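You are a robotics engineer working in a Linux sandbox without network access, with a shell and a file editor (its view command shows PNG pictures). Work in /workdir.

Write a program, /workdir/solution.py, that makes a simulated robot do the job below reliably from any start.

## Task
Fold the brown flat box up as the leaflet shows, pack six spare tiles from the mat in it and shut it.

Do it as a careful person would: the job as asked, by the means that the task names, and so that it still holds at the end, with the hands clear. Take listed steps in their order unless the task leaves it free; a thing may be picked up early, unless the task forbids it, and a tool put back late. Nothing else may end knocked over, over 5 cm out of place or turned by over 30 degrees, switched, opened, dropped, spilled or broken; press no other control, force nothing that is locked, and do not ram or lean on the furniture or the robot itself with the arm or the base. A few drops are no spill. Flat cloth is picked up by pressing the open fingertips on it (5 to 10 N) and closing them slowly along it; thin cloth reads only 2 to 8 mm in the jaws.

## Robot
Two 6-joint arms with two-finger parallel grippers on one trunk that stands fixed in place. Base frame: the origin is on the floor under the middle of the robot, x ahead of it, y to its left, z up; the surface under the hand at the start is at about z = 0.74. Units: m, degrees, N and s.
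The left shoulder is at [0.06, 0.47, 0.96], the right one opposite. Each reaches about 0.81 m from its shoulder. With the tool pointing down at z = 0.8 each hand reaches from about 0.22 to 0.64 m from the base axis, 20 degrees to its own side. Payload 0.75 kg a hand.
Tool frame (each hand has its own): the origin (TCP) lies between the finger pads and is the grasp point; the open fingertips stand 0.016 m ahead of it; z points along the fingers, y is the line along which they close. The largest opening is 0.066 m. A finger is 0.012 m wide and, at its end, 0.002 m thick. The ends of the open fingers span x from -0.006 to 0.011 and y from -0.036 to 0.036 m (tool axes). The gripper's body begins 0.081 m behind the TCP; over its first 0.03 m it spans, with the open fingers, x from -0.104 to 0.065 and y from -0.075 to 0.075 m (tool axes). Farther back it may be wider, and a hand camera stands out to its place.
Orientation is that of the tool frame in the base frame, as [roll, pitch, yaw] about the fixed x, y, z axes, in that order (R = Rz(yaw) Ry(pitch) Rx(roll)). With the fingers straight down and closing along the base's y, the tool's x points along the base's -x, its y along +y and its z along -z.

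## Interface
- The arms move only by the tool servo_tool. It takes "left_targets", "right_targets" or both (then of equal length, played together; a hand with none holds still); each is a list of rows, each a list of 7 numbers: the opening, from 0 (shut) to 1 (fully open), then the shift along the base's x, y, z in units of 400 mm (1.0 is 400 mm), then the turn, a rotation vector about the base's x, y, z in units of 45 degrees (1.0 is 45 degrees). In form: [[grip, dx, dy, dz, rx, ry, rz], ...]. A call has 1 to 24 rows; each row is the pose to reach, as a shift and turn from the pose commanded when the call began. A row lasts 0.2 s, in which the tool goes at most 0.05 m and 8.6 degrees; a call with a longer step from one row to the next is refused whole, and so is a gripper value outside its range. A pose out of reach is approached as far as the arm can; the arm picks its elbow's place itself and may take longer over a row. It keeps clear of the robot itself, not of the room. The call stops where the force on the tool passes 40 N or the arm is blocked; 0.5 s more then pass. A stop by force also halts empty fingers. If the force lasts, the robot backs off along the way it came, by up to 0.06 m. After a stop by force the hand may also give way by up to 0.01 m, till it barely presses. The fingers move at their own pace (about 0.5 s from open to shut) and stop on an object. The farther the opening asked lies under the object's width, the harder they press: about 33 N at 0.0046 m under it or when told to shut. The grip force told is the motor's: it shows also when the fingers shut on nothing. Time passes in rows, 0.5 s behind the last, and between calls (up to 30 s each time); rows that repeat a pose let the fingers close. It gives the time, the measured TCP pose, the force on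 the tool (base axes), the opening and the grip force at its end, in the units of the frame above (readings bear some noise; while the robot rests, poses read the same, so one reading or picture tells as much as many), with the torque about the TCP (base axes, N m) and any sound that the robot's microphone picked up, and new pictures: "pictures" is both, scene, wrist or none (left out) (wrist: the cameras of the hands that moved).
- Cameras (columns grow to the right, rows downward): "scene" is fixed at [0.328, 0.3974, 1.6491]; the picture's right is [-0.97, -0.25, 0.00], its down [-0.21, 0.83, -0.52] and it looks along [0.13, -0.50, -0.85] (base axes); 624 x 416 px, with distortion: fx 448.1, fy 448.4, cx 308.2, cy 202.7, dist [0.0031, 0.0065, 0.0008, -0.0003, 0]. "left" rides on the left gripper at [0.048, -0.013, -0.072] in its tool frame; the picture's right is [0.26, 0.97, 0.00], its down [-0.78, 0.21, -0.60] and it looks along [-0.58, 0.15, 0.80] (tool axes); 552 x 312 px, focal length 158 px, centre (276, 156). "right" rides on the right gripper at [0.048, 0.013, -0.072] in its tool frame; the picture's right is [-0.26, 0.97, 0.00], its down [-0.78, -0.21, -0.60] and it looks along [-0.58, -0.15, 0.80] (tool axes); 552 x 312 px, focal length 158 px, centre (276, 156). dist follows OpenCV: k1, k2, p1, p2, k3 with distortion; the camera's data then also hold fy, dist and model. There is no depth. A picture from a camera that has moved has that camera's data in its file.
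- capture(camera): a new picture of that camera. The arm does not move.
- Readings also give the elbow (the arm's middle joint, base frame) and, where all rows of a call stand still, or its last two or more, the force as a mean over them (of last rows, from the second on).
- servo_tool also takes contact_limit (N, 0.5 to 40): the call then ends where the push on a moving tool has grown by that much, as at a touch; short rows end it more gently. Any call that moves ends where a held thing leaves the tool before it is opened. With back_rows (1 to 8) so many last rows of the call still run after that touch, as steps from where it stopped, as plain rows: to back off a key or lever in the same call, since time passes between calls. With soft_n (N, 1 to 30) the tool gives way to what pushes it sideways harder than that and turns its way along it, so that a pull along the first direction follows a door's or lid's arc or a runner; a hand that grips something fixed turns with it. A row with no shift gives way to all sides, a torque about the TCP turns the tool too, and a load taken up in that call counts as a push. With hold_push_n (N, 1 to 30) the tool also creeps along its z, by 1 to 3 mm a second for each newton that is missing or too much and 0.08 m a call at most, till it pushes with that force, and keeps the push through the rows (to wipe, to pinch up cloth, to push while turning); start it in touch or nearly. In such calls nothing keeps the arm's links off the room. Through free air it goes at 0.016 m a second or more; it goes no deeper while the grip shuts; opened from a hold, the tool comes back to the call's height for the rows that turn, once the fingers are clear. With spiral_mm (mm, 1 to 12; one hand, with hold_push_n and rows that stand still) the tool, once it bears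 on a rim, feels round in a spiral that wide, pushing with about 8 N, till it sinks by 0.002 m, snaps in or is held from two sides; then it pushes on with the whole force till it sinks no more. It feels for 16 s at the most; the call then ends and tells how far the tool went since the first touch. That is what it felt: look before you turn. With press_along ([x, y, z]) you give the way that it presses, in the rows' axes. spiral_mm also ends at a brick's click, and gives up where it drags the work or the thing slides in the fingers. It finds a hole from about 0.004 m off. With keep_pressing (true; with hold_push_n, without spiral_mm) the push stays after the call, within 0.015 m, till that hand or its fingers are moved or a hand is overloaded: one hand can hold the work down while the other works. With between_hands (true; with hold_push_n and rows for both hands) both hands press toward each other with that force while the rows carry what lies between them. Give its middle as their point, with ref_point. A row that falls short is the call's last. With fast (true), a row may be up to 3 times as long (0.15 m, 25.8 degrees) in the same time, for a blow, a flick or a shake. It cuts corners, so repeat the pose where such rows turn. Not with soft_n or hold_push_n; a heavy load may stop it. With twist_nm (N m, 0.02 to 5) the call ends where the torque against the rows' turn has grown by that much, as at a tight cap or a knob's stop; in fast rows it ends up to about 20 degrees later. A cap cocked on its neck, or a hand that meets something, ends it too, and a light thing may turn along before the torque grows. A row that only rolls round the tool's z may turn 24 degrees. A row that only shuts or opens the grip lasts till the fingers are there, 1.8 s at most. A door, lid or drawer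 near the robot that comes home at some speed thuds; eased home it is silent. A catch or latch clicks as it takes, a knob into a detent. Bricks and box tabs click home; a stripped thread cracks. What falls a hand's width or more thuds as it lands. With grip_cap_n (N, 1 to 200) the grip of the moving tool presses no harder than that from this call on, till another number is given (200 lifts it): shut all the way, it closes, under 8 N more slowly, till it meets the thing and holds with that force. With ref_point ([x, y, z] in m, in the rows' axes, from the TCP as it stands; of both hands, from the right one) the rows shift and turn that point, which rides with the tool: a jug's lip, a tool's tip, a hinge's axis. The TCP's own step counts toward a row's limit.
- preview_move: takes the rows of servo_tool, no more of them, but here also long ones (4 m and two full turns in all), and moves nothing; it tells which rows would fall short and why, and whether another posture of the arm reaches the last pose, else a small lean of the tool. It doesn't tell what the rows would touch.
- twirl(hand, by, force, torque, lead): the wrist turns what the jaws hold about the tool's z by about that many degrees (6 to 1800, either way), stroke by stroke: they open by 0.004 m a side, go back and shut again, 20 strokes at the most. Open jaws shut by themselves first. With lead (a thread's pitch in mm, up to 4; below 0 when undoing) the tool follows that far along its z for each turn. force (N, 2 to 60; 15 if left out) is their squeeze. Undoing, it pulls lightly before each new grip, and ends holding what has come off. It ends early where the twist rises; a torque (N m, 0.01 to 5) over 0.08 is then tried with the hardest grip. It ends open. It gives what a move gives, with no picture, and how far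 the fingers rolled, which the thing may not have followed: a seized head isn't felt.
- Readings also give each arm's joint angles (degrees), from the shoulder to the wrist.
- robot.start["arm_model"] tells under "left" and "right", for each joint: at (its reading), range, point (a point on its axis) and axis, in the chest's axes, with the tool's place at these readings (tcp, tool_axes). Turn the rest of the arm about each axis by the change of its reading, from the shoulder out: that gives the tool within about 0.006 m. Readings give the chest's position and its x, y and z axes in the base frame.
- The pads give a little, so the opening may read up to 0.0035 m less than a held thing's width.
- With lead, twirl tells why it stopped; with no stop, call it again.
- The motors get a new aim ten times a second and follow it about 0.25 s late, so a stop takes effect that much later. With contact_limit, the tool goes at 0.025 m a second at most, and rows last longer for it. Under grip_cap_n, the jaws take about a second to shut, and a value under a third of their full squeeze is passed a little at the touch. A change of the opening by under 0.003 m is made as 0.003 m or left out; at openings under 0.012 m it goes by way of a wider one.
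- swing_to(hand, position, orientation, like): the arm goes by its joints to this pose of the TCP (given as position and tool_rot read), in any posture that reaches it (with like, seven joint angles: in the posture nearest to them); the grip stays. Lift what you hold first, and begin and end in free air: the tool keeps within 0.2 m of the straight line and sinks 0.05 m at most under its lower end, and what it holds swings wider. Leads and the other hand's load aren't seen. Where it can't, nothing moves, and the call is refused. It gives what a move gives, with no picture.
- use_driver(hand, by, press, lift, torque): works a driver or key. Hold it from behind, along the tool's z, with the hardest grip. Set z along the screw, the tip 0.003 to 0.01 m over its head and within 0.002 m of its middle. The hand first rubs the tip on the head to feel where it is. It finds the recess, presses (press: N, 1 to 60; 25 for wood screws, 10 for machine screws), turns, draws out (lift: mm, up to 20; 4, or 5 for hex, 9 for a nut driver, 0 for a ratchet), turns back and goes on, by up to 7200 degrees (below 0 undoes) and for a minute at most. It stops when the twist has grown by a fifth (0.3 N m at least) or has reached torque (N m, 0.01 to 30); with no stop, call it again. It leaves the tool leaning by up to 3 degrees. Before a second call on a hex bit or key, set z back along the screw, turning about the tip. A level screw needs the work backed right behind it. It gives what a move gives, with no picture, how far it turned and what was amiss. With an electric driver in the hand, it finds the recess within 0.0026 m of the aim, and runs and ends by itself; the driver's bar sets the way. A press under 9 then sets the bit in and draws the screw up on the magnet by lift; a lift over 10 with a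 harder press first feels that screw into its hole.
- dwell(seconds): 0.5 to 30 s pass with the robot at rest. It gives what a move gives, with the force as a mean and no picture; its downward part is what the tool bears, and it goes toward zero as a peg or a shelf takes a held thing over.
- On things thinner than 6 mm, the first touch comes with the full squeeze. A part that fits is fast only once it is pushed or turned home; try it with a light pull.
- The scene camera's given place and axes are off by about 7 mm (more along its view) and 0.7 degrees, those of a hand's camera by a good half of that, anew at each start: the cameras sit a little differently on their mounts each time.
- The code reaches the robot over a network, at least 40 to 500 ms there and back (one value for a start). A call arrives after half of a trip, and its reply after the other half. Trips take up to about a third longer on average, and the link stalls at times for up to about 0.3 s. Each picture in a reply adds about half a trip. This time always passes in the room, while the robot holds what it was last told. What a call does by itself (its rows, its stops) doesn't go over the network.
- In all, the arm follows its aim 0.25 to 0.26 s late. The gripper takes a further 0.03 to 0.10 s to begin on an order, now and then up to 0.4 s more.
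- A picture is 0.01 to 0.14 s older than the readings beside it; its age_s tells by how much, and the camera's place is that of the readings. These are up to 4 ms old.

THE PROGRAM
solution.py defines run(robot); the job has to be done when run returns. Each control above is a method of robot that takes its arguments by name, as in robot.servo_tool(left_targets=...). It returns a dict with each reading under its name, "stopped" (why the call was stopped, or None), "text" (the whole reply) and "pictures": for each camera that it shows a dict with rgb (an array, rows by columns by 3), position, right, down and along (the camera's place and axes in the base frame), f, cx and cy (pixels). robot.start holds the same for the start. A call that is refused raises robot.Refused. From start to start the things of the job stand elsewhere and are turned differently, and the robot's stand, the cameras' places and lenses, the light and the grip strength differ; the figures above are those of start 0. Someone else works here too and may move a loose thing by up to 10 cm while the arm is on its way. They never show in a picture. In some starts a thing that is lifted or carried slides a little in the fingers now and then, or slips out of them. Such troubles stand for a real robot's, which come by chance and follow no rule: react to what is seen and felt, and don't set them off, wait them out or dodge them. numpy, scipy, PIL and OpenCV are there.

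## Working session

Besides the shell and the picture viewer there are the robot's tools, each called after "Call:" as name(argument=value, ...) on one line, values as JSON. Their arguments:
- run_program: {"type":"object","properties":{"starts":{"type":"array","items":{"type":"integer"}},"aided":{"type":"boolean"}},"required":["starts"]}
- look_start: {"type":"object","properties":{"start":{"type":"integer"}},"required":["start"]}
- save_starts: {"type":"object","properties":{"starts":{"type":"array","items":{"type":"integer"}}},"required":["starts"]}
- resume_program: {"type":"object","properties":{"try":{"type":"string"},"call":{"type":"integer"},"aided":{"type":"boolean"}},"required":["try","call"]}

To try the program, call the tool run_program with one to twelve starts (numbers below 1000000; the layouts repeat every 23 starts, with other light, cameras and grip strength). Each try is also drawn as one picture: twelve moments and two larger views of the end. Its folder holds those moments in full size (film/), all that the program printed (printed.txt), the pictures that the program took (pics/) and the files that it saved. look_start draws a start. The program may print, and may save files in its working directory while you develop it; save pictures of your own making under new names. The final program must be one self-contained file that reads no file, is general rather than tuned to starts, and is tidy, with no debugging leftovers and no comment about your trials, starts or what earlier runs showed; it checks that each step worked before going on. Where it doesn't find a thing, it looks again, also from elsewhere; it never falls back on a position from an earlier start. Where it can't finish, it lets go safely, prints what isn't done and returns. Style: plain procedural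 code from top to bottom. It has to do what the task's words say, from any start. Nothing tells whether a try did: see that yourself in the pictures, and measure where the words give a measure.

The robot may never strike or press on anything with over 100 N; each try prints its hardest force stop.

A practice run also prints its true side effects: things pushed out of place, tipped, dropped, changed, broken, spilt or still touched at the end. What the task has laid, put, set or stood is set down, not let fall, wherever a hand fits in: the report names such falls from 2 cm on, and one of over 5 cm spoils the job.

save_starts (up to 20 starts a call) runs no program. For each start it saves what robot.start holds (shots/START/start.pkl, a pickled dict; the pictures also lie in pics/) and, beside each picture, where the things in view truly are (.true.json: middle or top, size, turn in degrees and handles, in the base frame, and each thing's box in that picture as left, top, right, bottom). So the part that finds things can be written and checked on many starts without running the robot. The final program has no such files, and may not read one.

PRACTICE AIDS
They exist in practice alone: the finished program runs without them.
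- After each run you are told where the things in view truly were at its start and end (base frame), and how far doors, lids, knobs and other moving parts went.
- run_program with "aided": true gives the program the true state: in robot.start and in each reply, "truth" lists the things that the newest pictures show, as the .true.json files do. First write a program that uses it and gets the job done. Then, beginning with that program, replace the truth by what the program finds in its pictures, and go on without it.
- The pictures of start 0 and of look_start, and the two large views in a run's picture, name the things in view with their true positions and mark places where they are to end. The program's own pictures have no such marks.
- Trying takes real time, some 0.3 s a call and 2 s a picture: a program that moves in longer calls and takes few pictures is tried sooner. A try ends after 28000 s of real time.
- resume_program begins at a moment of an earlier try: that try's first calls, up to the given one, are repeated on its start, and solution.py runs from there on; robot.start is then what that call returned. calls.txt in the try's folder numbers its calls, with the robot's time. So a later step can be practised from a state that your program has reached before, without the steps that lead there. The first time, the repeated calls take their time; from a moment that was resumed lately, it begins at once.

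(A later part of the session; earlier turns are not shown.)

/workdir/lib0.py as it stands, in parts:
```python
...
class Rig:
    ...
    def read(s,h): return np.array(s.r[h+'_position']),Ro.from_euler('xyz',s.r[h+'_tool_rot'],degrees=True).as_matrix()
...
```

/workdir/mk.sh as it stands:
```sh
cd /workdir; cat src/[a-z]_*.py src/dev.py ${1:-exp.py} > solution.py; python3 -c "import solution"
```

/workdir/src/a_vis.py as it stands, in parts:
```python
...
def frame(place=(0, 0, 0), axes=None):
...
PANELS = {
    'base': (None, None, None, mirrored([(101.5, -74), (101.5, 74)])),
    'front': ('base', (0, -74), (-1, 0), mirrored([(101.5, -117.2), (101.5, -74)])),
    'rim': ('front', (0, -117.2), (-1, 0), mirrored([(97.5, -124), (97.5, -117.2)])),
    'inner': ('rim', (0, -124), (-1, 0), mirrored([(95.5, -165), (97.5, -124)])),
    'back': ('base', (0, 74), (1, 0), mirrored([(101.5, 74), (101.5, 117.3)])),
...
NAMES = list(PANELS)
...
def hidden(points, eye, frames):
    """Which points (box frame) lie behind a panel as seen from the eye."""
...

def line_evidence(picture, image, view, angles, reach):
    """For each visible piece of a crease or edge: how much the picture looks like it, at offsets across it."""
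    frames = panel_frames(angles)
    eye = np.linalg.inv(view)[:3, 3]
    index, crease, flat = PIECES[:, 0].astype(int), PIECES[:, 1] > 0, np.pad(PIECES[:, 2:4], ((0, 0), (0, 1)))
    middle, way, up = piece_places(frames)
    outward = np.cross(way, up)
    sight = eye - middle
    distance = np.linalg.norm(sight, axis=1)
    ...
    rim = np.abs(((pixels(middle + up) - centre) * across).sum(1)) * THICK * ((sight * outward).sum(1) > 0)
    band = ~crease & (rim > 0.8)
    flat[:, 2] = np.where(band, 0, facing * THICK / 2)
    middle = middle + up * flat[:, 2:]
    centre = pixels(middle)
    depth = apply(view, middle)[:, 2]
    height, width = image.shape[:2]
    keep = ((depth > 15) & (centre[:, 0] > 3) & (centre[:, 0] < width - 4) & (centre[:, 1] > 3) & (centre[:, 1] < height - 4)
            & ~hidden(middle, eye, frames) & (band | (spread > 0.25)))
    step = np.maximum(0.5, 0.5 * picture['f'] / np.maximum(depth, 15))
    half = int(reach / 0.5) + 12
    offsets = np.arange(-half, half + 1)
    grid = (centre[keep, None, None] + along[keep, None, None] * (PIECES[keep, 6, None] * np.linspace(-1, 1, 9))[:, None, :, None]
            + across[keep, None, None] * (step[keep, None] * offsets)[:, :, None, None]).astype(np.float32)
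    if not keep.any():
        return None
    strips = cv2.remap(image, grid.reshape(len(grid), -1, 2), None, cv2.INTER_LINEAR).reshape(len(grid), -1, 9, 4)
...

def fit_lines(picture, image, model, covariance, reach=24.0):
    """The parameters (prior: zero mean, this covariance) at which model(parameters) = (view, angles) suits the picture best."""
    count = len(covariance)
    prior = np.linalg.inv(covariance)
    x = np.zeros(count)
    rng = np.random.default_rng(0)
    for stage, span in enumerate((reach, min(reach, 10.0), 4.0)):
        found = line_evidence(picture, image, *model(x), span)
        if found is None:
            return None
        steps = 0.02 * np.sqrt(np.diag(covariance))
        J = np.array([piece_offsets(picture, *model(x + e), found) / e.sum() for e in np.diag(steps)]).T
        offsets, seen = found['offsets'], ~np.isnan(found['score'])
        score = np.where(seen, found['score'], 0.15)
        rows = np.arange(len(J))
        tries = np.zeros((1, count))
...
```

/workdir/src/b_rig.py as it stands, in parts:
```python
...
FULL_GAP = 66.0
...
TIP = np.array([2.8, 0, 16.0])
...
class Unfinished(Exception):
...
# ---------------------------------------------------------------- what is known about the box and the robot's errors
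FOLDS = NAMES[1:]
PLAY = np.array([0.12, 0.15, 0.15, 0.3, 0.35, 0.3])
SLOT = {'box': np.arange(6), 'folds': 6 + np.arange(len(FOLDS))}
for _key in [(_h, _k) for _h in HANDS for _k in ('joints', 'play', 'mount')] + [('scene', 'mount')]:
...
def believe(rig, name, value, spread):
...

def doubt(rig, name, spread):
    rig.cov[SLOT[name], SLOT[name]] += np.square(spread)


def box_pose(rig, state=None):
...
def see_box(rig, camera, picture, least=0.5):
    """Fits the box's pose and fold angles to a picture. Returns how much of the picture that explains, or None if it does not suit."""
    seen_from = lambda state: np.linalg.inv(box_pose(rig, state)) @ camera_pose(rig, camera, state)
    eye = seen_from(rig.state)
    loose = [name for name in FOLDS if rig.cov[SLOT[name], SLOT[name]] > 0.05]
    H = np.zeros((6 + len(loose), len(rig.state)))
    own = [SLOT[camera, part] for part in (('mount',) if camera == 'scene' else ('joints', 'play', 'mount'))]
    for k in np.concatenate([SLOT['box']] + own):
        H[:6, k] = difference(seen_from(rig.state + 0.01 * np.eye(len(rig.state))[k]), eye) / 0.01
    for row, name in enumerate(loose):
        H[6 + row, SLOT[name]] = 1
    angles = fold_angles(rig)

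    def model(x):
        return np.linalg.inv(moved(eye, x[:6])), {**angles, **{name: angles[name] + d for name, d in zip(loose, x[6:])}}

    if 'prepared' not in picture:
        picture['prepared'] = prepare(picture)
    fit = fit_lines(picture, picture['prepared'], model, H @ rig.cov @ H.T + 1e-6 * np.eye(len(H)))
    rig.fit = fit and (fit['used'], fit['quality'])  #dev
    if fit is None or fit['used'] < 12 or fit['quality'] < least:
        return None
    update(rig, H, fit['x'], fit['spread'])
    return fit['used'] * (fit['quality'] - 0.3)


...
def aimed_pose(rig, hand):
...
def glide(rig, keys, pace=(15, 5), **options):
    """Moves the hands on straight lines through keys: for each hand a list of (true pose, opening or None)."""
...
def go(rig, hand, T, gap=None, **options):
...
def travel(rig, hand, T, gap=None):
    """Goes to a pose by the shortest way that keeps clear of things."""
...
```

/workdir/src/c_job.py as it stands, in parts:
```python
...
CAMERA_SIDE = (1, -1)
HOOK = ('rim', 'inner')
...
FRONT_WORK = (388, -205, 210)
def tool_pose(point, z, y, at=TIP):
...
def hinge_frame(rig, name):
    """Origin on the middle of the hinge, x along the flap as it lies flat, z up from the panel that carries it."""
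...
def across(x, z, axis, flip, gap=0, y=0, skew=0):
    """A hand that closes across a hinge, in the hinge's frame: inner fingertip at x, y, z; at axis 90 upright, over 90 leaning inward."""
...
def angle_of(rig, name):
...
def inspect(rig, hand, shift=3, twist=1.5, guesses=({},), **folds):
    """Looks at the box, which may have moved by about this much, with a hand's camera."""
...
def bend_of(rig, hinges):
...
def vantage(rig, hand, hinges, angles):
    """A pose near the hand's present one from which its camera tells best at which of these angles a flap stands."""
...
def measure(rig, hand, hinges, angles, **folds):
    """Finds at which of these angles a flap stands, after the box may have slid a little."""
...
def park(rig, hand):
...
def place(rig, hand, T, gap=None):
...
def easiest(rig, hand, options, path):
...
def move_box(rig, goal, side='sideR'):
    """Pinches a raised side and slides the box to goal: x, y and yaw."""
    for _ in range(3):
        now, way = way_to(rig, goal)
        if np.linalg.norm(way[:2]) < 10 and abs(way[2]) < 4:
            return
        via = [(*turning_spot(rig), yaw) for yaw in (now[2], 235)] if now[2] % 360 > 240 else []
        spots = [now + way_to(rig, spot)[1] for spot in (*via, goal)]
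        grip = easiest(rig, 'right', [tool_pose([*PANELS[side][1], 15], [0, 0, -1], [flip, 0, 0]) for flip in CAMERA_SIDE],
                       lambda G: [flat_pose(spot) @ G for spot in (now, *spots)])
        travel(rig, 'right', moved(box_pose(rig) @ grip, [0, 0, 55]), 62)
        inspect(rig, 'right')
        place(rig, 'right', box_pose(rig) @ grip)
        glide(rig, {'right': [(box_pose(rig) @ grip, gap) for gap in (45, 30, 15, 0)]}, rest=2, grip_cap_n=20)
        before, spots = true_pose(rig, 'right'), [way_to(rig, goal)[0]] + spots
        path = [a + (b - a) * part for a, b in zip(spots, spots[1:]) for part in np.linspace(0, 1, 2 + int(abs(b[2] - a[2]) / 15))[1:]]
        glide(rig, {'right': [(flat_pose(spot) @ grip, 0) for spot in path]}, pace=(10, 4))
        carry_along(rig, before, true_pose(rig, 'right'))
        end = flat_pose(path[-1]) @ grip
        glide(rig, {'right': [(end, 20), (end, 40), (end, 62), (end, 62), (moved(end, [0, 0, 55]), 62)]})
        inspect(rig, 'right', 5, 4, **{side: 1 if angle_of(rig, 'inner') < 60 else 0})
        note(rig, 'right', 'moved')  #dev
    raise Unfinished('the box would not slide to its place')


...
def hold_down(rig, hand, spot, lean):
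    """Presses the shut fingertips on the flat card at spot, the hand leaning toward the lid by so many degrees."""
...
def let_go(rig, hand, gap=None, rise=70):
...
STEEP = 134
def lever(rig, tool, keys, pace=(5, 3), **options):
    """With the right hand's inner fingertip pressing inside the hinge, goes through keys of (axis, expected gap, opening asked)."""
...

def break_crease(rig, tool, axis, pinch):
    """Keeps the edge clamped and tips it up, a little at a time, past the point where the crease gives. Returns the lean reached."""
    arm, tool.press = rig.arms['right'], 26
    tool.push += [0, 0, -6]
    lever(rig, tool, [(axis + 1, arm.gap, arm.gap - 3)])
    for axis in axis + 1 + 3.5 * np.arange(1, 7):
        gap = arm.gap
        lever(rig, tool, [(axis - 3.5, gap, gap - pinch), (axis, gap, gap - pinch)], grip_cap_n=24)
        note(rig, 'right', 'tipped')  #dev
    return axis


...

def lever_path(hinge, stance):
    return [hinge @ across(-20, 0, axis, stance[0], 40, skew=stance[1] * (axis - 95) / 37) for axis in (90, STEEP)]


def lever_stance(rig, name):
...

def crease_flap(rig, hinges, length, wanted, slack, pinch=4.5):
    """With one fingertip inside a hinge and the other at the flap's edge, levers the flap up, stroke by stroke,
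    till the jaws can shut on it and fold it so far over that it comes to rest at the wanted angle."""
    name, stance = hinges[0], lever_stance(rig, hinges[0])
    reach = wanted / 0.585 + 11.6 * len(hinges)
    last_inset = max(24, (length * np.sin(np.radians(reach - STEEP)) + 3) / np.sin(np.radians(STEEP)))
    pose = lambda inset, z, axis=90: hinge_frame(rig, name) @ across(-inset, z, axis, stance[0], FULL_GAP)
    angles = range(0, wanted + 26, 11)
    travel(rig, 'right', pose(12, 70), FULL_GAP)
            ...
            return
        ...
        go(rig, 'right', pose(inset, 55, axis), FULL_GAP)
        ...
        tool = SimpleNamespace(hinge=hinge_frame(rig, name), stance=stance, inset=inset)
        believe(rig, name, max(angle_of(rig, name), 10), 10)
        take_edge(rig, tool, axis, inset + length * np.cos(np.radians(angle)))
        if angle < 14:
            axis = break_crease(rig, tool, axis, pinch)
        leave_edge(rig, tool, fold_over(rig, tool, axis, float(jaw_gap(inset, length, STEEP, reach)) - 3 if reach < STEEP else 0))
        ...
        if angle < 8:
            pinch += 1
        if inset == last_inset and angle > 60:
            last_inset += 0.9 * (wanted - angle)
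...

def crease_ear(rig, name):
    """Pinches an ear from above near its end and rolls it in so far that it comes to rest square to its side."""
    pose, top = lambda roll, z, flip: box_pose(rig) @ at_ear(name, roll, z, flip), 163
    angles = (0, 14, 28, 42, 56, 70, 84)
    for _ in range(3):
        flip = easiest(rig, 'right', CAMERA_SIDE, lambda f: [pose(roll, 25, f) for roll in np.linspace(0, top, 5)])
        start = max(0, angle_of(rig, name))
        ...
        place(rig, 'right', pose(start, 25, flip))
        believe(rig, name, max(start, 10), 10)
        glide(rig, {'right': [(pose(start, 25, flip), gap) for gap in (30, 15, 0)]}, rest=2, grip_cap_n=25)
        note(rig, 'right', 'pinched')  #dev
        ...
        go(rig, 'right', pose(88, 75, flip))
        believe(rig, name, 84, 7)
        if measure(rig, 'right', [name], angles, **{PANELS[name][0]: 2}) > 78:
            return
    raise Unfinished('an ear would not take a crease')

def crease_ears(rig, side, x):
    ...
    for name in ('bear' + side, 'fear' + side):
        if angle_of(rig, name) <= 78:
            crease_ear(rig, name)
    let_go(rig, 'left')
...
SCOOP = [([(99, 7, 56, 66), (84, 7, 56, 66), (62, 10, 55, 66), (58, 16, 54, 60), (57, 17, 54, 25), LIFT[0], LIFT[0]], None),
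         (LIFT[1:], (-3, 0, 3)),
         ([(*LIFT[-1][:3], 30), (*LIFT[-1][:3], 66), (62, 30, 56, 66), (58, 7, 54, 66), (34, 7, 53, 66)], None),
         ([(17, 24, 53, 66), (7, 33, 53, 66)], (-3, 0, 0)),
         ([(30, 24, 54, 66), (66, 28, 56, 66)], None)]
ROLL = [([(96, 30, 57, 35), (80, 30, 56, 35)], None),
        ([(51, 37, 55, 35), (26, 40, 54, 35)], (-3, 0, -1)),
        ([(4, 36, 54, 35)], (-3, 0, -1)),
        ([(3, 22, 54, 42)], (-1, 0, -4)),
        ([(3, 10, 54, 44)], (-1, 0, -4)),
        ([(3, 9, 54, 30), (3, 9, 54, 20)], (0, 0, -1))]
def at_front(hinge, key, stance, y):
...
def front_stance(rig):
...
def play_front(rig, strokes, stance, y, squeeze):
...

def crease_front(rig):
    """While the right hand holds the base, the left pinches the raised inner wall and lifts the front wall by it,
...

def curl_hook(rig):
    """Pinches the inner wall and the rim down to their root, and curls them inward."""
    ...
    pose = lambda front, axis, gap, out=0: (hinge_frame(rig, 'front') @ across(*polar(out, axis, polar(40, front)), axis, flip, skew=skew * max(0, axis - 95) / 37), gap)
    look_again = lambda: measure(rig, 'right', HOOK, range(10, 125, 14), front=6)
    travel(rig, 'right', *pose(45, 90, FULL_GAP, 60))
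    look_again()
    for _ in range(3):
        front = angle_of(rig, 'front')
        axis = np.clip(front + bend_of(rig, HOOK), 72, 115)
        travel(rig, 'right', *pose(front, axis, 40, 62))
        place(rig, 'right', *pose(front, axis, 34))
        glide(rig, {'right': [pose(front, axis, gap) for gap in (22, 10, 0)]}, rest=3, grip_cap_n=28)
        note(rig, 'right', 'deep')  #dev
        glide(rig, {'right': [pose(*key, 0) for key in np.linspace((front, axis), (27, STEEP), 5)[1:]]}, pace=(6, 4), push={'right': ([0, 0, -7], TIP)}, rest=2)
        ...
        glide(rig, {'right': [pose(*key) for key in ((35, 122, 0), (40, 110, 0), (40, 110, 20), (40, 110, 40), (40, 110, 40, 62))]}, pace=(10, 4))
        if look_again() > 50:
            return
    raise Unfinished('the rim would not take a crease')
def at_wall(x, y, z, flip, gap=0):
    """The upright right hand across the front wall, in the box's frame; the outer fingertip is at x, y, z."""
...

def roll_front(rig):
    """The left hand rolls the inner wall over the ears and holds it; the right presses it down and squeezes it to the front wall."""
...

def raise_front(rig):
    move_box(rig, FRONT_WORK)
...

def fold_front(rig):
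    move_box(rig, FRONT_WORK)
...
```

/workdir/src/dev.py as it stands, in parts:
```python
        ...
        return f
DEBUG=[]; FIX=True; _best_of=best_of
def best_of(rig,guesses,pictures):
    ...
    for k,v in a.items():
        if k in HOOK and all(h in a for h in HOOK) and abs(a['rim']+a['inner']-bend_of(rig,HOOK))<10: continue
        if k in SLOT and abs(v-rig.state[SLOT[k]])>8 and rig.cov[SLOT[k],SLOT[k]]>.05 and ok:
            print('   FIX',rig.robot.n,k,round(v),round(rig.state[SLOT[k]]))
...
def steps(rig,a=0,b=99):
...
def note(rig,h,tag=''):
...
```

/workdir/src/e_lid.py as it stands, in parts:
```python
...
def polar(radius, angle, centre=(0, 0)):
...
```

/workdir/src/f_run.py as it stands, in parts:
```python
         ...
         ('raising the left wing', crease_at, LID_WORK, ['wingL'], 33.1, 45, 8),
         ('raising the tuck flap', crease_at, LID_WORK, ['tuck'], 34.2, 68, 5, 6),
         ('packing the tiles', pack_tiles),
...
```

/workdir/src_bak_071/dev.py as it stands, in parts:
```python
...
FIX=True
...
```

```bash
cd /workdir && python3 - <<'E'
s=open('src/a_vis.py').read()
s=s.replace("def line_evidence(picture, image, view, angles, reach):","def line_evidence(picture, image, view, angles, panels, reach):")
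s=s.replace("& ~hidden(middle, eye, frames) & (band | (spread > 0.25)))","& ~hidden(middle, eye, {name: frames[name] for name in panels}) & np.isin(NAMES, panels)[index] & (band | (spread > 0.25)))")
s=s.replace("def fit_lines(picture, image, model, covariance, reach=24.0):","def fit_lines(picture, image, model, panels, covariance, reach=24.0):")
s=s.replace("line_evidence(picture, image, *model(x), span)","line_evidence(picture, image, *model(x), panels, span)")
open('src/a_vis.py','w').write(s)
s=open('src/b_rig.py').read()
s=s.replace('''def doubt(rig, name, spread):''','''def unsure(rig, name):
    """Whether a panel's angle, or that of one that carries it, is too loosely known to look for its lines."""
    return name != 'base' and (rig.cov[SLOT[name], SLOT[name]] >= UNKNOWN ** 2 - 1 or unsure(rig, PANELS[name][0]))


def doubt(rig, name, spread):''')
s=s.replace("FOLDS = NAMES[1:]\n","FOLDS = NAMES[1:]\nUNKNOWN = 30.0\n")
s=s.replace("    loose = [name for name in FOLDS if rig.cov[SLOT[name], SLOT[name]] > 0.05]","    panels = [name for name in NAMES if not unsure(rig, name)]\n    loose = [name for name in panels[1:] if rig.cov[SLOT[name], SLOT[name]] > 0.05]")
s=s.replace("picture['prepared'], model, H @","picture['prepared'], model, panels, H @")
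open('src/b_rig.py','w').write(s)

s=open('src/c_job.py').read()
a=s.index("def break_crease("); b=s.index("def lever_path(")
s=s[:a]+'''def break_crease(rig, tool, axis, clamp):
    """Keeps the edge clamped and tips it up, a little at a time, past the point where the crease gives. Returns the lean reached."""
    arm, tool.press = rig.arms['right'], 26
    tool.push += [0, 0, -6]
    lever(rig, tool, [(axis + 1, arm.gap, arm.gap - 3)])
    asked = arm.gap - clamp / 2.4 - 1.5
    for axis in axis + 1 + 4 * np.arange(1, 6):
        lever(rig, tool, [(axis - 4, arm.gap, asked), (axis, arm.gap, asked)], grip_cap_n=clamp)
        note(rig, 'right', 'tipped')  #dev
    return axis


def fold_over(rig, tool, axis, least):
    """Leans the hand and shuts the jaws step by step on the edge, down to this opening. Returns the lean reached."""
    arm, tool.press = rig.arms['right'], 24
    for _ in range(12):
        axis, gap = min(STEEP, axis + 9), arm.gap
        asked = max(least, gap - 11) if axis == STEEP else min(gap - 6, max(least, gap - 11))
        lever(rig, tool, [(axis, max(0, gap - 3), asked)], grip_cap_n=9)
        note(rig, 'right', 'lean')  #dev
        if arm.gap < 2 or (axis == STEEP and gap - arm.gap < 2):
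            break
    return axis


'''+s[b:]
s=s.replace("slack, pinch=4.5)","slack, clamp=14)").replace("axis = break_crease(rig, tool, axis, pinch)","axis = break_crease(rig, tool, axis, clamp)").replace("            pinch += 1\n","            clamp += 2\n")
s=s.replace("        believe(rig, name, max(angle_of(rig, name), 10), 10)\n","        believe(rig, name, max(angle_of(rig, name), 10), UNKNOWN)\n")
s=s.replace("        believe(rig, name, max(start, 10), 10)\n","        believe(rig, name, 84, UNKNOWN)\n").replace("        believe(rig, name, 84, 7)\n","")
s=s.replace('''    angles = (0, 14, 28, 42, 56, 70, 84)
    for _ in range(3):
        flip =''','''    look_again = lambda: measure(rig, 'right', [name], range(0, 90, 14), **{PANELS[name][0]: 2})
    if unsure(rig, name):
        travel(rig, 'right', pose(45, 75, 1), FULL_GAP)
        look_again()
    for _ in range(3):
        if angle_of(rig, name) > 78:
            return
        flip =''')
s=s.replace('''        if measure(rig, 'right', [name], angles, **{PANELS[name][0]: 2}) > 78:
            return
''','''        look_again()
''')
s=s.replace('''        if angle_of(rig, name) <= 78:
            crease_ear(rig, name)''','''        crease_ear(rig, name)''')
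a=s.index("def crease_front("); b=s.index("def curl_hook(")
s=s[:a]+'''def survey_front(rig, hand, fronts, hooks, more=()):
    """Finds at which of these angles the front wall and the hook on it stand."""
    believe(rig, 'rim', np.mean(hooks) - angle_of(rig, 'inner'), 5)
    travel(rig, hand, vantage(rig, hand, ['front'], fronts), FULL_GAP)
    guesses = [dict(front=(front, 5), rim=(hook / 2, 8), inner=(hook / 2, 8)) for front in fronts for hook in hooks]
    inspect(rig, hand, 4, 2.5, guesses + list(more))
    note(rig, hand, 'surveyed')  #dev


def crease_front(rig):
    """While the right hand holds the base, the left pinches the raised inner wall and lifts the front wall by it,
    then gets a finger under the front wall and pushes it upright."""
    stance = front_stance(rig)
    for _ in range(4):
        travel(rig, 'left', at_front(hinge_frame(rig, 'front'), (85, 55, 58, 66), stance, 0), FULL_GAP)
        if unsure(rig, 'front'):
            survey_front(rig, 'left', range(0, 60, 14), (15, 40))
        if angle_of(rig, 'front') > 35:
            return
        travel(rig, 'left', at_front(hinge_frame(rig, 'front'), (85, 55, 58, 66), stance, 0), FULL_GAP)
        inspect(rig, 'left')
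        believe(rig, 'front', 45, UNKNOWN)
        play_front(rig, SCOOP, stance, 0, 15)
    raise Unfinished('the front wall would not rise')


'''+s[b:]
s=s.replace("    look_again = lambda: measure(rig, 'right', HOOK, range(10, 125, 14), front=6)\n","    look_again = lambda: survey_front(rig, 'right', (20, 32, 44), range(20, 110, 20))\n")
s=s.replace("        place(rig, 'right', *pose(front, axis, 34))\n","        place(rig, 'right', *pose(front, axis, 34))\n        believe(rig, 'front', 35, UNKNOWN)\n")
s=s.replace('''        if look_again() > 50:
            return''','''        look_again()
        if bend_of(rig, HOOK) > 45:
            return''')
a=s.index("def roll_front("); b=s.index("def raise_front(")
s=s[:a]+'''ROLLED = dict(front=(89, 1), rim=(80, 5), inner=(100, 5), fearL=(90, 1), fearR=(90, 1), sideL=(89, 1), sideR=(89, 1))


def roll_front(rig):
    """The left hand rolls the inner wall over the ears and holds it; the right presses it down and squeezes it to the front wall."""
    believe(rig, 'front', 83, UNKNOWN)
    play_front(rig, ROLL, front_stance(rig), -50, 10)
    for name, (angle, spread) in dict(rim=(90, 5), inner=(20, 8), sideL=(89, 3), sideR=(87, 3)).items():
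        believe(rig, name, angle, spread)
    let_go(rig, 'right')
    pose = lambda y, z, gap: (box_pose(rig) @ at_wall(55, y, z, 1, gap), gap)
    travel(rig, 'right', *pose(-92, 75, 66))
    inspect(rig, 'right', 4, 2)
    place(rig, 'right', *pose(-88, 55, 38))
    go(rig, 'right', *pose(-87, 8, 38), pace=(6, 4), push={'right': ([0, 0, -4], TIP)}, rest=1, grip_cap_n=200)
    glide(rig, {'right': [pose(-78, 7, gap) for gap in (33, 28, 23, 18, 12, 6, 0)]}, rest=3)
    note(rig, 'right', 'squeezed')  #dev
    go(rig, 'left', aimed_pose(rig, 'left'), 50, rest=2)
    go(rig, 'left', aimed_pose(rig, 'left') @ frame([0, 0, -70]))
    for z in (12, 16, 9):
        if rig.arms['right'].gap > 14:
            go(rig, 'right', *pose(-78, z, 0), rest=3)
        note(rig, 'right', 'squeezed')  #dev
    let_go(rig, 'right', 36)
    park(rig, 'left')


def fold_front(rig):
    for count in range(4):
        if count or unsure(rig, 'front'):
            travel(rig, 'right', box_pose(rig) @ at_wall(0, -90, 90, 1), FULL_GAP)
            survey_front(rig, 'right', (35, 50, 65), (50, 75, 100, 125), [ROLLED])
        if bend_of(rig, HOOK) > 165:
            return
        move_box(rig, FRONT_WORK)
        hold_down(rig, 'right', (0, 30), 31)
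        travel(rig, 'left', at_front(hinge_frame(rig, 'front'), (100, 55, 58, 66), front_stance(rig), -50), FULL_GAP)
        inspect(rig, 'left')
        roll_front(rig)
    raise Unfinished('the inner wall would not roll over')


def seat_tabs(rig):
    """Presses on the rim till the inner wall's tabs click into their slots."""
    pose = lambda z, flip: box_pose(rig) @ tool_pose([0, -69.5, z], [0, 0, -1], [flip, 0, 0])
    flip = easiest(rig, 'right', CAMERA_SIDE, lambda f: [pose(50, f)])
    for force in (14, 18, 22):
        travel(rig, 'right', pose(85, flip), FULL_GAP)
        inspect(rig, 'right', 4, 2)
        note(rig, 'right', 'above rim')  #dev
        place(rig, 'right', pose(54, flip))
        go(rig, 'right', pose(46, flip), push={'right': ([0, 0, -force], TIP)}, rest=3)
        note(rig, 'right', 'pressed')  #dev
        go(rig, 'right', pose(85, flip))
        note(rig, 'right', 'let go')  #dev
        if rig.clicks >= 2:
            for name in ROLLED:
                believe(rig, name, 90, 0.01)
            return
    raise Unfinished('the tabs would not click into their slots')


'''+s[b:s.index("def fold_front(",b)].rstrip()+'\n'
s=s.replace("**{side: 1 if angle_of(rig, 'inner') < 60 else 0})","**{side: 1 if bend_of(rig, HOOK) < 165 else 0})")
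open('src/c_job.py','w').write(s)
s=open('src/f_run.py').read()
s=s.replace("68, 5, 6)","68, 5, 18)")
open('src/f_run.py','w').write(s)
s=open('src/dev.py').read()
s=s.replace("DEBUG=[]; FIX=True","DEBUG=[]; FIX=False").replace("rig.cov[SLOT[k],SLOT[k]]>.05 and ok","rig.cov[SLOT[k],SLOT[k]]>.05 and not unsure(rig,k) and ok").replace("if k in HOOK and all(h in a for h in HOOK) and abs(a['rim']+a['inner']-bend_of(rig,HOOK))<10: continue","if k in HOOK and (not all(h in a for h in HOOK) or abs(a['rim']+a['inner']-bend_of(rig,HOOK))<10): continue")
open('src/dev.py','w').write(s)
E
cat > exp.py <<'E'
RESUME=('076_start24',429)
def experiment(rig):
    arm, (flip, skew) = rig.arms['right'], lever_stance(rig, 'front')
    pose = lambda front, axis, gap, out=0: (hinge_frame(rig, 'front') @ across(*polar(out, axis, polar(40, front)), axis, flip, skew=skew * max(0, axis - 95) / 37), gap)
    glide(rig, {'right': [pose(*key) for key in ((35, 122, 0), (40, 110, 0), (40, 110, 20), (40, 110, 40), (40, 110, 40, 62))]}, pace=(10, 4))
    survey_front(rig, 'right', (20, 32, 44), range(20, 110, 20))
    steps(rig,8)
E
ls runs/076*/mark4[23]*
```

```text
runs/076_start24/mark424.pkl
runs/076_start24/mark433.pkl
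```

```bash
cd /workdir && cat > exp.py <<'E'
RESUME=('076_start24',419)
def experiment(rig):
    steps(rig,7)
E
sh mk.sh
```

```text
(no output)
```

Call:
resume_program(try="076_start24", call=419, aided=true)

```text
start 24: the program ran to its end; ended at 1042 s after 226 calls; force stops 1, the hardest at 40 N; side effects: none; picture: runs/077_start24/film.png
truly, at the start (base frame, m): brown flat box middle [0.419, -0.244, 0.741], turned 141.0 degrees; spare tile middle [0.459, 0.21, 0.757], turned 0.0 degrees; brown flat box inside top [0.418, -0.245, 0.743], turned 141.0 degrees; spare tile middle [0.382, 0.118, 0.757], turned 7.0 degrees; spare tile middle [0.375, 0.203, 0.757], turned 2.0 degrees; spare tile middle [0.388, 0.033, 0.757], turned 9.0 degrees; spare tile middle [0.472, 0.04, 0.757], turned -1.0 degrees; spare tile middle [0.465, 0.125, 0.757], turned 12.0 degrees; brown flat box right side middle [0.324, -0.166, 0.741], turned to 0.0 degrees (shut 90.0, open 0.0); brown flat box right back ear middle [0.263, -0.239, 0.741], turned to 0.0 degrees (shut 90.0, open 0.0); brown flat box right front ear middle [0.386, -0.09, 0.741], turned to -0.0 degrees (shut 90.0, open 0.0); brown flat box front wall middle [0.48, -0.17, 0.741], turned to -0.0 degrees (shut 90.0, open 0.0); brown flat box back wall middle [0.358, -0.318, 0.741], turned to 0.0 degrees (shut 90.0, open 0.0); brown flat box wall top middle [0.495, -0.15, 0.741], turned to -0.0 degrees (shut 90.0, open 0.0); mat middle [0.423, 0.122, 0.744], turned 5.0 degrees; brown flat box inner wall middle [0.511, -0.132, 0.741], turned to 0.0 degrees (shut 90.0, open 0.0)
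truly, at the end (base frame, m): brown flat box middle [0.386, -0.198, 0.742], turned -152.0 degrees; brown flat box inside top [0.387, -0.199, 0.743], turned -152.0 degrees; spare tile middle [0.382, 0.118, 0.757], turned 7.0 degrees; spare tile middle [0.375, 0.203, 0.757], turned 2.0 degrees; spare tile middle [0.388, 0.033, 0.757], turned 9.0 degrees; spare tile middle [0.472, 0.04, 0.757], turned -1.0 degrees; spare tile middle [0.465, 0.125, 0.757], turned 12.0 degrees; brown flat box right back ear middle [0.352, -0.299, 0.763], turned to 82.9 degrees (shut 90.0, open 0.0); brown flat box right lid wing middle [0.375, -0.418, 0.742], turned to 0.4 degrees (shut 90.0, open 0.0); brown flat box right side middle [0.296, -0.246, 0.763], turned to 89.1 degrees (shut 90.0, open 0.0); brown flat box back wall middle [0.431, -0.282, 0.742], turned to -0.2 degrees (shut 90.0, open 0.0); brown flat box lid middle [0.473, -0.362, 0.741], turned to 0.2 degrees (shut 90.0, open 0.0); mat middle [0.423, 0.122, 0.744], turned 5.0 degrees; brown flat box lid flap middle [0.514, -0.438, 0.742], turned to 1.0 degrees (shut 90.0, open 0.0); brown flat box wall top middle [0.352, -0.135, 0.785], turned to 83.7 degrees (shut 90.0, open 0.0); brown flat box left back ear middle [0.489, -0.227, 0.763], turned to 81.6 degrees (shut 90.0, open 0.0)
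truly, parts that move: brown flat box right side turns from 90 (shut) to 0 (open) degrees: 0 at the start, 0 to 90.3 on the way, 89.1 at the end; brown flat box right back ear turns from 90 (shut) to 0 (open) degrees: 0 at the start, 0 to 83.3 on the way, 82.9 at the end; brown flat box right front ear turns from 90 (shut) to 0 (open) degrees: -0 at the start, -0 to 93.5 on the way, 89.5 at the end; brown flat box front wall turns from 90 (shut) to 0 (open) degrees: -0 at the start, -0.1 to 91.9 on the way, 89.3 at the end; brown flat box back wall turns from 90 (shut) to 0 (open) degrees: 0 at the start, -2.1 to 4.2 on the way, -0.2 at the end; brown flat box wall top turns from 90 (shut) to 0 (open) degrees: -0 at the start, -0.1 to 108.5 on the way, 83.7 at the end; brown flat box inner wall turns from 90 (shut) to 0 (open) degrees: 0 at the start, -8.1 to 109.4 on the way, 95.3 at the end; brown flat box left back ear turns from 90 (shut) to 0 (open) degrees: 82.1 at the start, 81.6 to 82.1 on the way, 81.6 at the end
FAILED rolling the front wall over the box was lost from sight
```

```bash
cd /workdir && grep -v "lower tip" runs/077*/log.txt | cut -c1-150
```

```text
MARK 419 STEP 7 creasing the rim t716
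   SEE 425 front true 44.1 best 46(40.5) alt 31(39.4)
425 t726 surveyed F [ 0  0 -2] gap 66.0/0 tip [  71 -183  108] inner=1(12) rim=28(13) fearR=83(83) front=44(46) fearL=84(83) sideR=81(82) sideL=80(84)
432 t738 deep F [-2  0  0] gap 3.3/22 tip [  -1 -102   30] rim=31(13) front=44(35) box[ 2 -4]+0 t0
433 t743 curled F [3 1 9] gap 2.5/22 tip [   4 -107   15] inner=8(12) rim=108(13) front=15(35) box[  3 -10]+0 t0
   SEE 437 front true 32.5 best 24(45.7) alt 39(38.6)
   FIX 437 inner 1 35
   FIX 437 rim 56 40
   FIX 437 front 32 24
437 t750 surveyed F [-4 -1 -1] gap 66.0/0 tip [  62 -124  107] inner=1(35) rim=56(40) front=32(24) box[-1 -2]-1 t0
MARK 437 STEP 8 rolling the front wall over t750
   FIX 447 inner 1 25
   FIX 447 rim 56 45
452 t771 front F [ 1 -5  1] gap 35.1/0 tip [ -49 -138   41] inner=1(25) rim=56(45) front=32(83) bearL=82(82) box[-2 -2]+0 t0
455 t774 front F [ 0 -8  1] gap 34.9/0 tip [-49 -83  54] rim=67(45) front=70(83) box[-2 -2]+0 t0
458 t776 front F [  0 -11   4] gap 35.5/1 tip [-49 -60  53] fearL=104(83) rim=57(45) front=92(83) box[-2 -2]+0 t0
461 t779 front F [-1 -5  6] gap 42.8/1 tip [-49 -61  33] fearL=106(83) rim=90(45) front=89(83) inner=6(25) sideL=90(84) box[-2 -2]+0 t0
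464 t780 front F [ -1 -13  13] gap 43.0/2 tip [-49 -59  29]  box[-2 -2]+0 t0
467 t782 front F [-1 15 10] gap 35.8/9 tip [-49 -63  31] fearL=99(83) rim=95(45) front=84(83) inner=13(25) box[-2 -2]+0 t0
475 t797 squeezed F [4 8 2] gap 24.8/20 tip [ 56 -71   5] fearR=90(83) fearL=90(83) rim=96(90) front=88(83) inner=63(20) sideR=90(93) sideL=90(89) box
477 t801 squeezed F [1 0 2] gap 8.5/17 tip [ 55 -79   6] inner=109(20) rim=71(90) box[-2  5]-1 t0
477 t801 squeezed F [1 0 2] gap 8.5/17 tip [ 55 -79   6]  box[-2  5]-1 t0
477 t801 squeezed F [1 0 2] gap 8.5/17 tip [ 55 -79   6]  box[-2  5]-1 t0
  call 478 heard: click, click
   SEE 487 front true 89.4 best 72(28.9) alt 86(23.4)
   FIX 487 rim 81 40
   FIX 487 front 89 72
   FIX 487 inner 98 73
487 t815 surveyed F [ 0 -1  1] gap 65.5/0 tip [ -98 -118   70] rim=81(40) front=89(72) inner=98(73) sideL=89(81) box[1 8]-1 t0
   FIX 490 rim 81 41
   FIX 490 inner 98 71
   FIX 490 front 89 72
   FIX 499 inner 98 72
   FIX 499 rim 81 40
   FIX 499 front 89 73
504 t838 front F [ 0 -4  1] gap 34.7/0 tip [ -50 -140   41] front=89(83) box[1 4]-2 t0
507 t841 front F [ 0 -7  2] gap 34.7/0 tip [-49 -83  54]  box[2 4]-2 t0
510 t843 front F [  0 -18   6] gap 35.7/2 tip [-49 -63  52] sideL=89(84) box[2 4]-2 t0
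513 t846 front F [-1 -7  3] gap 42.0/0 tip [-50 -68  20]  box[2 4]-2 t0
516 t848 front F [  0 -10   6] gap 45.3/0 tip [-49 -64  16]  box[2 4]-2 t0
519 t850 front F [ 0 14  4] gap 28.3/8 tip [-49 -69  14]  box[1 6]-1 t0
  call 520 stopped in row 5 (left hand): the held thing left the tool; the commanded pose is now the measured one
   NOFIT 525 (41, 0.3354252293933581)
   NOFIT 526 (34, 0.34882658234404784)
MISHAP 526 the box was lost from sight
   SEE 548 front true 89.4 best 80(33.6) alt 28(24.9)
   FIX 548 rim 81 38
   FIX 548 front 89 80
   FIX 548 inner 98 62
548 t902 surveyed F [5 2 0] gap 65.8/0 tip [ -94 -117  110] rim=81(38) front=89(80) inner=98(62) sideL=89(91) sideR=89(90) box[-3 -4]+0 t0
   FIX 551 rim 81 39
   FIX 551 inner 98 61
   FIX 551 front 89 80
   FIX 559 inner 98 61
   FIX 559 rim 81 37
564 t923 front F [ 1 -4  1] gap 35.1/0 tip [ -50 -138   44] front=89(83) box[-3  1]+0 t0
567 t927 front F [ 1 -7  1] gap 35.1/0 tip [-50 -80  57]  box[-3  1]+0 t0
570 t929 front F [  0 -17   6] gap 36.4/3 tip [-50 -59  59]  box[-2  1]+0 t0
573 t931 front F [ -1 -27  22] gap 43.0/2 tip [-51 -54  61]  box[-1 -1]+0 t0
  call 574 stopped in row 4 (left hand): the force on the tool passed its limit at 40 N (the readings are from after the stop); the commanded pose is 
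MISHAP 574 a move was cut short: stopped in row 4 (left hand): the force on the tool passed its limit at 40 N (the readings are from after the stop); 
   SEE 594 front true 89.4 best 83(33.2) alt 43(18.7)
   FIX 594 rim 83 17
   FIX 594 inner 96 47
594 t971 surveyed F [-2 -1  1] gap 65.5/0 tip [-129 -103   68] rim=83(17) inner=96(47) box[1 1]-1 t0
   FIX 599 rim 83 17
   FIX 599 inner 96 46
   FIX 606 inner 96 50
   FIX 606 rim 83 14
612 t997 front F [ 0 -5  1] gap 34.7/0 tip [ -50 -140   42] rim=83(14) inner=96(50) box[-1 -1]-1 t0
615 t1000 front F [ 1 -6  2] gap 34.7/0 tip [-47 -84  54]  box[ 0 -1]-1 t0
618 t1002 front F [  0 -10   3] gap 34.9/1 tip [-47 -62  51]  box[ 0 -1]-1 t0
621 t1005 front F [ 0 -7  2] gap 42.0/0 tip [-47 -66  21]  box[ 0 -1]-1 t0
624 t1006 front F [  1 -11   8] gap 45.1/0 tip [-47 -64  17]  box[ 0 -1]-1 t0
627 t1009 front F [ 1 19  2] gap 27.9/8 tip [-46 -70  15]  box[-2  3]+1 t0
  call 628 stopped in row 5 (left hand): the held thing left the tool; the commanded pose is now the measured one
   NOFIT 633 (37, 0.3092125169738674)
   NOFIT 634 (32, 0.35302490096952344)
MISHAP 634 the box was lost from sight
FAILED rolling the front wall over the box was lost from sight
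MARK 634 t1018
MARK 645 end
```

```bash
cd /workdir && cat fits.py off.py dbg.py | head -70; python3 fits.py 077 437 487 548 525
```

```text
import sys,glob,pickle,types
from dbg import *
def openrun(r):
    run=sorted(glob.glob('runs/%03d_*'%int(r)))[-1] if r!='l' else sorted(glob.glob('runs/*'))[-1]
    if '/' in str(r): run=r
    st,L,s,c=pickle.load(open(run+'/log.pkl','rb'))
    if 'arm_model' not in st or 'pictures' not in st or len(st['pictures'])<3:
        rig=pickle.load(open(sorted(glob.glob(run+'/mark*.pkl'))[0],'rb'))
    else: rig=set_up(types.SimpleNamespace(start=st))
    r=st
    for e in L:
        if 'left_position' in e['r']: r=e['r']
        e['prev']=r
    return rig,L
def restore(rig,e,after=False):
    take_reply(rig,e['prev']); rig.state=e['after' if after and 'after' in e else 'state'].copy()
    if e['cov'] is not None: rig.cov=e['cov'].astype(float)
if __name__=='__main__':
    rig,L=openrun(sys.argv[1]); want=[int(a) for a in sys.argv[2:]]; o=[]
    caps=[e for e in L if e['r'].get('pictures')]
    if not want: print([(e['n'],list(e['r']['pictures'])[0][0],e.get('fit') and '%d/%.2f'%e['fit']) for e in caps])
    for e in caps:
        if e['n'] in want:
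            restore(rig,e,True)
            for cam,p in e['r']['pictures'].items():
                sc=1.5 if len(want)<=4 else 1
                im=draw(p,np.linalg.inv(camera_pose(rig,cam))@box_pose(rig),fold_angles(rig),sc)
                im=cv2.resize(im,(int(552*sc),int(312*sc)),interpolation=cv2.INTER_AREA); cv2.putText(im,'%d %s'%(e['n'],e.get('fit') and '%d/%.2f'%e['fit']),(3,18),0,.6,(0,0,255),2); o.append(im)
    if o: grid(o,2 if len(want)<=4 else 3)
import pickle,glob,sys
from solution import *
del print
def load(run,n):
    return pickle.load(open(glob.glob('/workdir/runs/%s*/mark%d.pkl'%(run,n))[0],'rb'))
from solution import *
del print
from tools import load,save
def draw(p,view,angles={},sc=1,col=(0,0,255),im=None):
    if im is None: im=cv2.resize(p['rgb'],None,fx=sc,fy=sc,interpolation=cv2.INTER_CUBIC)
    F=panel_frames(angles); eye=np.linalg.inv(view)[:3,3]
    for n,T in F.items():
        c=np.array(PANELS[n][3],float); z=1.5*np.sign(apply(np.linalg.inv(T),eye)[2])
        for a,b in zip(c,np.roll(c,-1,0)):
            P=np.linspace(a,b,max(2,int(np.linalg.norm(b-a)/4))); P=apply(T,np.c_[P,np.full(len(P),z)]); L=apply(view,P)
            for u in project(p,L[(L[:,2]>15)&~hidden(P,eye,F)]):
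                if np.abs(u).max()<3000: cv2.circle(im,tuple(np.int32(np.rint((u+.5)*sc-.5))),0 if sc==1 else 1,col,-1)
    return im
def grid(o,n=3,name='v/a.png'):
    o=list(o)
    while len(o)%n: o.append(o[0]*0)
    save(name,np.vstack([np.hstack(o[i:i+n]) for i in range(0,len(o),n)]))
def boxT(c,yaw): return frame([c[0]*1000,c[1]*1000,740],turn([0,0,yaw]))
```

View /workdir/v/a.png

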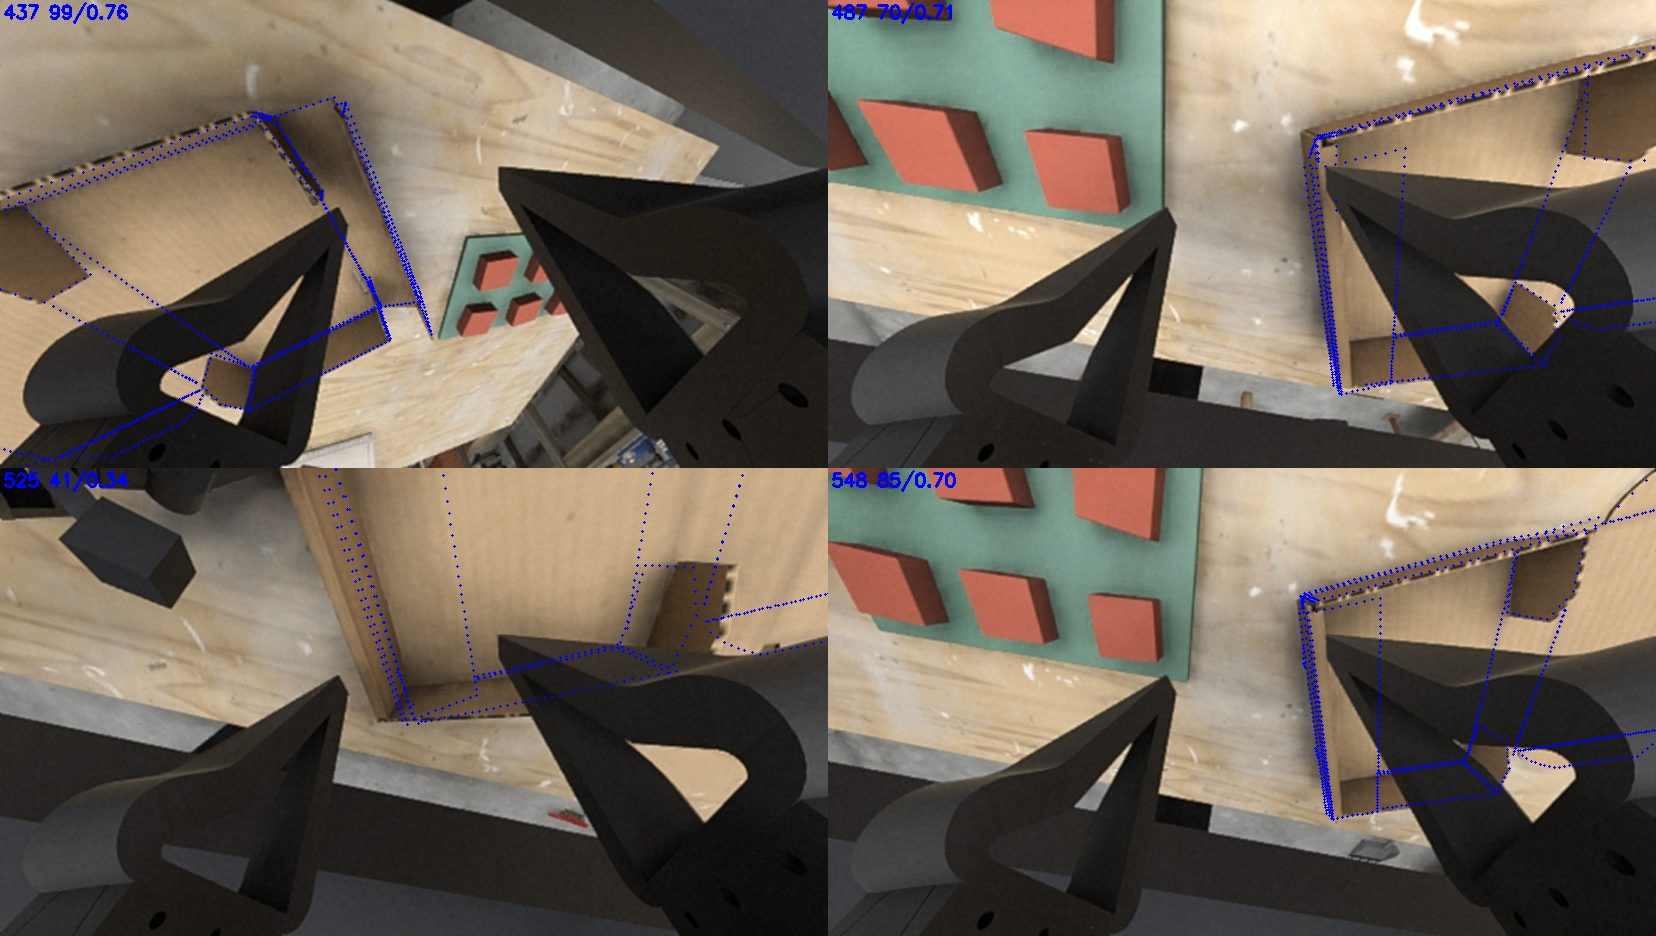

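```bash
cd /workdir && python3 - <<'E'
s=open('src/c_job.py').read()
a=s.index("ROLLED = dict("); b=s.index("def raise_front(")
s=s[:a]+'''ROLLED = dict(front=(89, 1), rim=(80, 4), inner=(100, 4), fearL=(90, 0.01), fearR=(90, 0.01), sideL=(89, 0.01), sideR=(89, 0.01))


def squeeze_wall(rig):
    """The right hand comes down astride the front wall and squeezes the inner wall to it."""
    pose = lambda y, z, gap: (box_pose(rig) @ at_wall(55, y, z, 1, gap), gap)
    travel(rig, 'right', *pose(-92, 75, 66))
    inspect(rig, 'right', 4, 2)
    place(rig, 'right', *pose(-88, 55, 38))
    go(rig, 'right', *pose(-87, 8, 38), pace=(6, 4), push={'right': ([0, 0, -4], TIP)}, rest=1, grip_cap_n=200)
    glide(rig, {'right': [pose(-78, 7, gap) for gap in (33, 28, 23, 18, 12, 6, 0)]}, rest=3)
    note(rig, 'right', 'squeezed')  #dev
    go(rig, 'left', aimed_pose(rig, 'left'), 50, rest=2)
    go(rig, 'left', aimed_pose(rig, 'left') @ frame([0, 0, -70]))
    for z in (12, 16, 9):
        if rig.arms['right'].gap > 14:
            go(rig, 'right', *pose(-78, z, 0), rest=3)
    note(rig, 'right', 'squeezed')  #dev
    let_go(rig, 'right', 36)
    park(rig, 'left')


def fold_front(rig):
    """The left hand rolls the inner wall over the ears and holds it for the right to squeeze; then the front wall stays up."""
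    for _ in range(4):
        if unsure(rig, 'front'):
            travel(rig, 'right', box_pose(rig) @ at_wall(0, -90, 90, 1), FULL_GAP)
            survey_front(rig, 'right', (35, 50, 65), (50, 75, 100, 125), [ROLLED])
        if angle_of(rig, 'front') > 66:
            for name, belief in ROLLED.items():
                believe(rig, name, *belief)
            return
        move_box(rig, FRONT_WORK)
        hold_down(rig, 'right', (0, 30), 31)
        travel(rig, 'left', at_front(hinge_frame(rig, 'front'), (100, 55, 58, 66), front_stance(rig), -50), FULL_GAP)
        inspect(rig, 'left')
        believe(rig, 'front', 83, UNKNOWN)
        play_front(rig, ROLL, front_stance(rig), -50, 10)
        for name, belief in dict(rim=(90, 5), inner=(20, 8), sideL=(89, 3), sideR=(87, 3)).items():
            believe(rig, name, *belief)
        let_go(rig, 'right')
        squeeze_wall(rig)
    raise Unfinished('the inner wall would not roll over')


def seat_tabs(rig):
    """Presses on the rim till the inner wall's tabs click into their slots."""
    pose = lambda z, flip: box_pose(rig) @ tool_pose([0, -69.5, z], [0, 0, -1], [flip, 0, 0])
    flip = easiest(rig, 'right', CAMERA_SIDE, lambda f: [pose(50, f)])
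    for force in (16, 20, 24):
        travel(rig, 'right', pose(85, flip), FULL_GAP)
        inspect(rig, 'right', 5, 3)
        note(rig, 'right', 'above rim')  #dev
        place(rig, 'right', pose(54, flip))
        go(rig, 'right', pose(46, flip), push={'right': ([0, 0, -force], TIP)}, rest=3)
        note(rig, 'right', 'pressed')  #dev
        go(rig, 'right', pose(85, flip))
        note(rig, 'right', 'let go')  #dev
        if rig.clicks >= 2:
            for name, angle in dict(front=89.5, rim=87, inner=93).items():
                believe(rig, name, angle, 0.01)
            return
        squeeze_wall(rig)
    raise Unfinished('the tabs would not click into their slots')


'''+s[b:]
open('src/c_job.py','w').write(s)
E
cat > exp.py <<'E'
RESUME=('077_start24',477)
def experiment(rig):
    let_go(rig, 'right', 36); park(rig,'left')
    steps(rig,8)
E
sh mk.sh
```

```text
(no output)
```

Call:
resume_program(try="077_start24", call=477, aided=true)

```text
start 24: the program ran to its end; ended at 1754 s after 611 calls; force stops 2, the hardest at 42 N; side effects: none; picture: runs/078_start24/film.png
truly, at the start (base frame, m): brown flat box middle [0.419, -0.244, 0.741], turned 141.0 degrees; spare tile middle [0.459, 0.21, 0.757], turned 0.0 degrees; brown flat box inside top [0.418, -0.245, 0.743], turned 141.0 degrees; spare tile middle [0.382, 0.118, 0.757], turned 7.0 degrees; spare tile middle [0.375, 0.203, 0.757], turned 2.0 degrees; spare tile middle [0.388, 0.033, 0.757], turned 9.0 degrees; spare tile middle [0.472, 0.04, 0.757], turned -1.0 degrees; spare tile middle [0.465, 0.125, 0.757], turned 12.0 degrees; brown flat box right side middle [0.324, -0.166, 0.741], turned to 0.0 degrees (shut 90.0, open 0.0); brown flat box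 right back ear middle [0.263, -0.239, 0.741], turned to 0.0 degrees (shut 90.0, open 0.0); brown flat box right front ear middle [0.386, -0.09, 0.741], turned to -0.0 degrees (shut 90.0, open 0.0); brown flat box front wall middle [0.48, -0.17, 0.741], turned to -0.0 degrees (shut 90.0, open 0.0); brown flat box back wall middle [0.358, -0.318, 0.741], turned to 0.0 degrees (shut 90.0, open 0.0); brown flat box wall top middle [0.495, -0.15, 0.741], turned to -0.0 degrees (shut 90.0, open 0.0); mat middle [0.423, 0.122, 0.744], turned 5.0 degrees; brown flat box inner wall middle [0.511, -0.132, 0.741], turned to 0.0 degrees (shut 90.0, open 0.0)
truly, at the end (base frame, m): brown flat box inside top [0.349, -0.16, 0.743], turned -143.0 degrees; brown flat box right lid wing middle [0.271, -0.219, 0.765], turned to 87.5 degrees (shut 90.0, open 0.0); brown flat box right side middle [0.266, -0.219, 0.763], turned to 89.5 degrees (shut 90.0, open 0.0); brown flat box back wall middle [0.392, -0.218, 0.763], turned to 89.5 degrees (shut 90.0, open 0.0); mat middle [0.427, 0.121, 0.744], turned 5.0 degrees; brown flat box lid middle [0.351, -0.163, 0.781], turned to 93.2 degrees (shut 90.0, open 0.0); brown flat box wall top middle [0.305, -0.101, 0.784], turned to 93.1 degrees (shut 90.0, open 0.0); brown flat box lid flap middle [0.31, -0.107, 0.761], turned to 86.8 degrees (shut 90.0, open 0.0); brown flat box inner wall middle [0.308, -0.104, 0.763], turned to 86.0 degrees (shut 90.0, open 0.0); brown flat box front wall middle [0.303, -0.099, 0.763], turned to 89.3 degrees (shut 90.0, open 0.0); brown flat box left side middle [0.429, -0.098, 0.763], turned to 89.5 degrees (shut 90.0, open 0.0)
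truly, parts that move: brown flat box right side turns from 90 (shut) to 0 (open) degrees: 0 at the start, 0 to 91.4 on the way, 89.5 at the end; brown flat box right back ear turns from 90 (shut) to 0 (open) degrees: 0 at the start, 0 to 90 on the way, 89.5 at the end; brown flat box right front ear turns from 90 (shut) to 0 (open) degrees: -0 at the start, -0 to 89.6 on the way, 89.5 at the end; brown flat box front wall turns from 90 (shut) to 0 (open) degrees: -0 at the start, -0 to 91.9 on the way, 89.3 at the end; brown flat box back wall turns from 90 (shut) to 0 (open) degrees: 0 at the start, -0.1 to 90.6 on the way, 89.5 at the end; brown flat box wall top turns from 90 (shut) to 0 (open) degrees: -0 at the start, -0 to 108.5 on the way, 93.1 at the end; brown flat box inner wall turns from 90 (shut) to 0 (open) degrees: 0 at the start, 0 to 109.4 on the way, 86 at the end; brown flat box left back ear turns from 90 (shut) to 0 (open) degrees: 81.9 at the start, 81.6 to 90 on the way, 89.5 at the end
```

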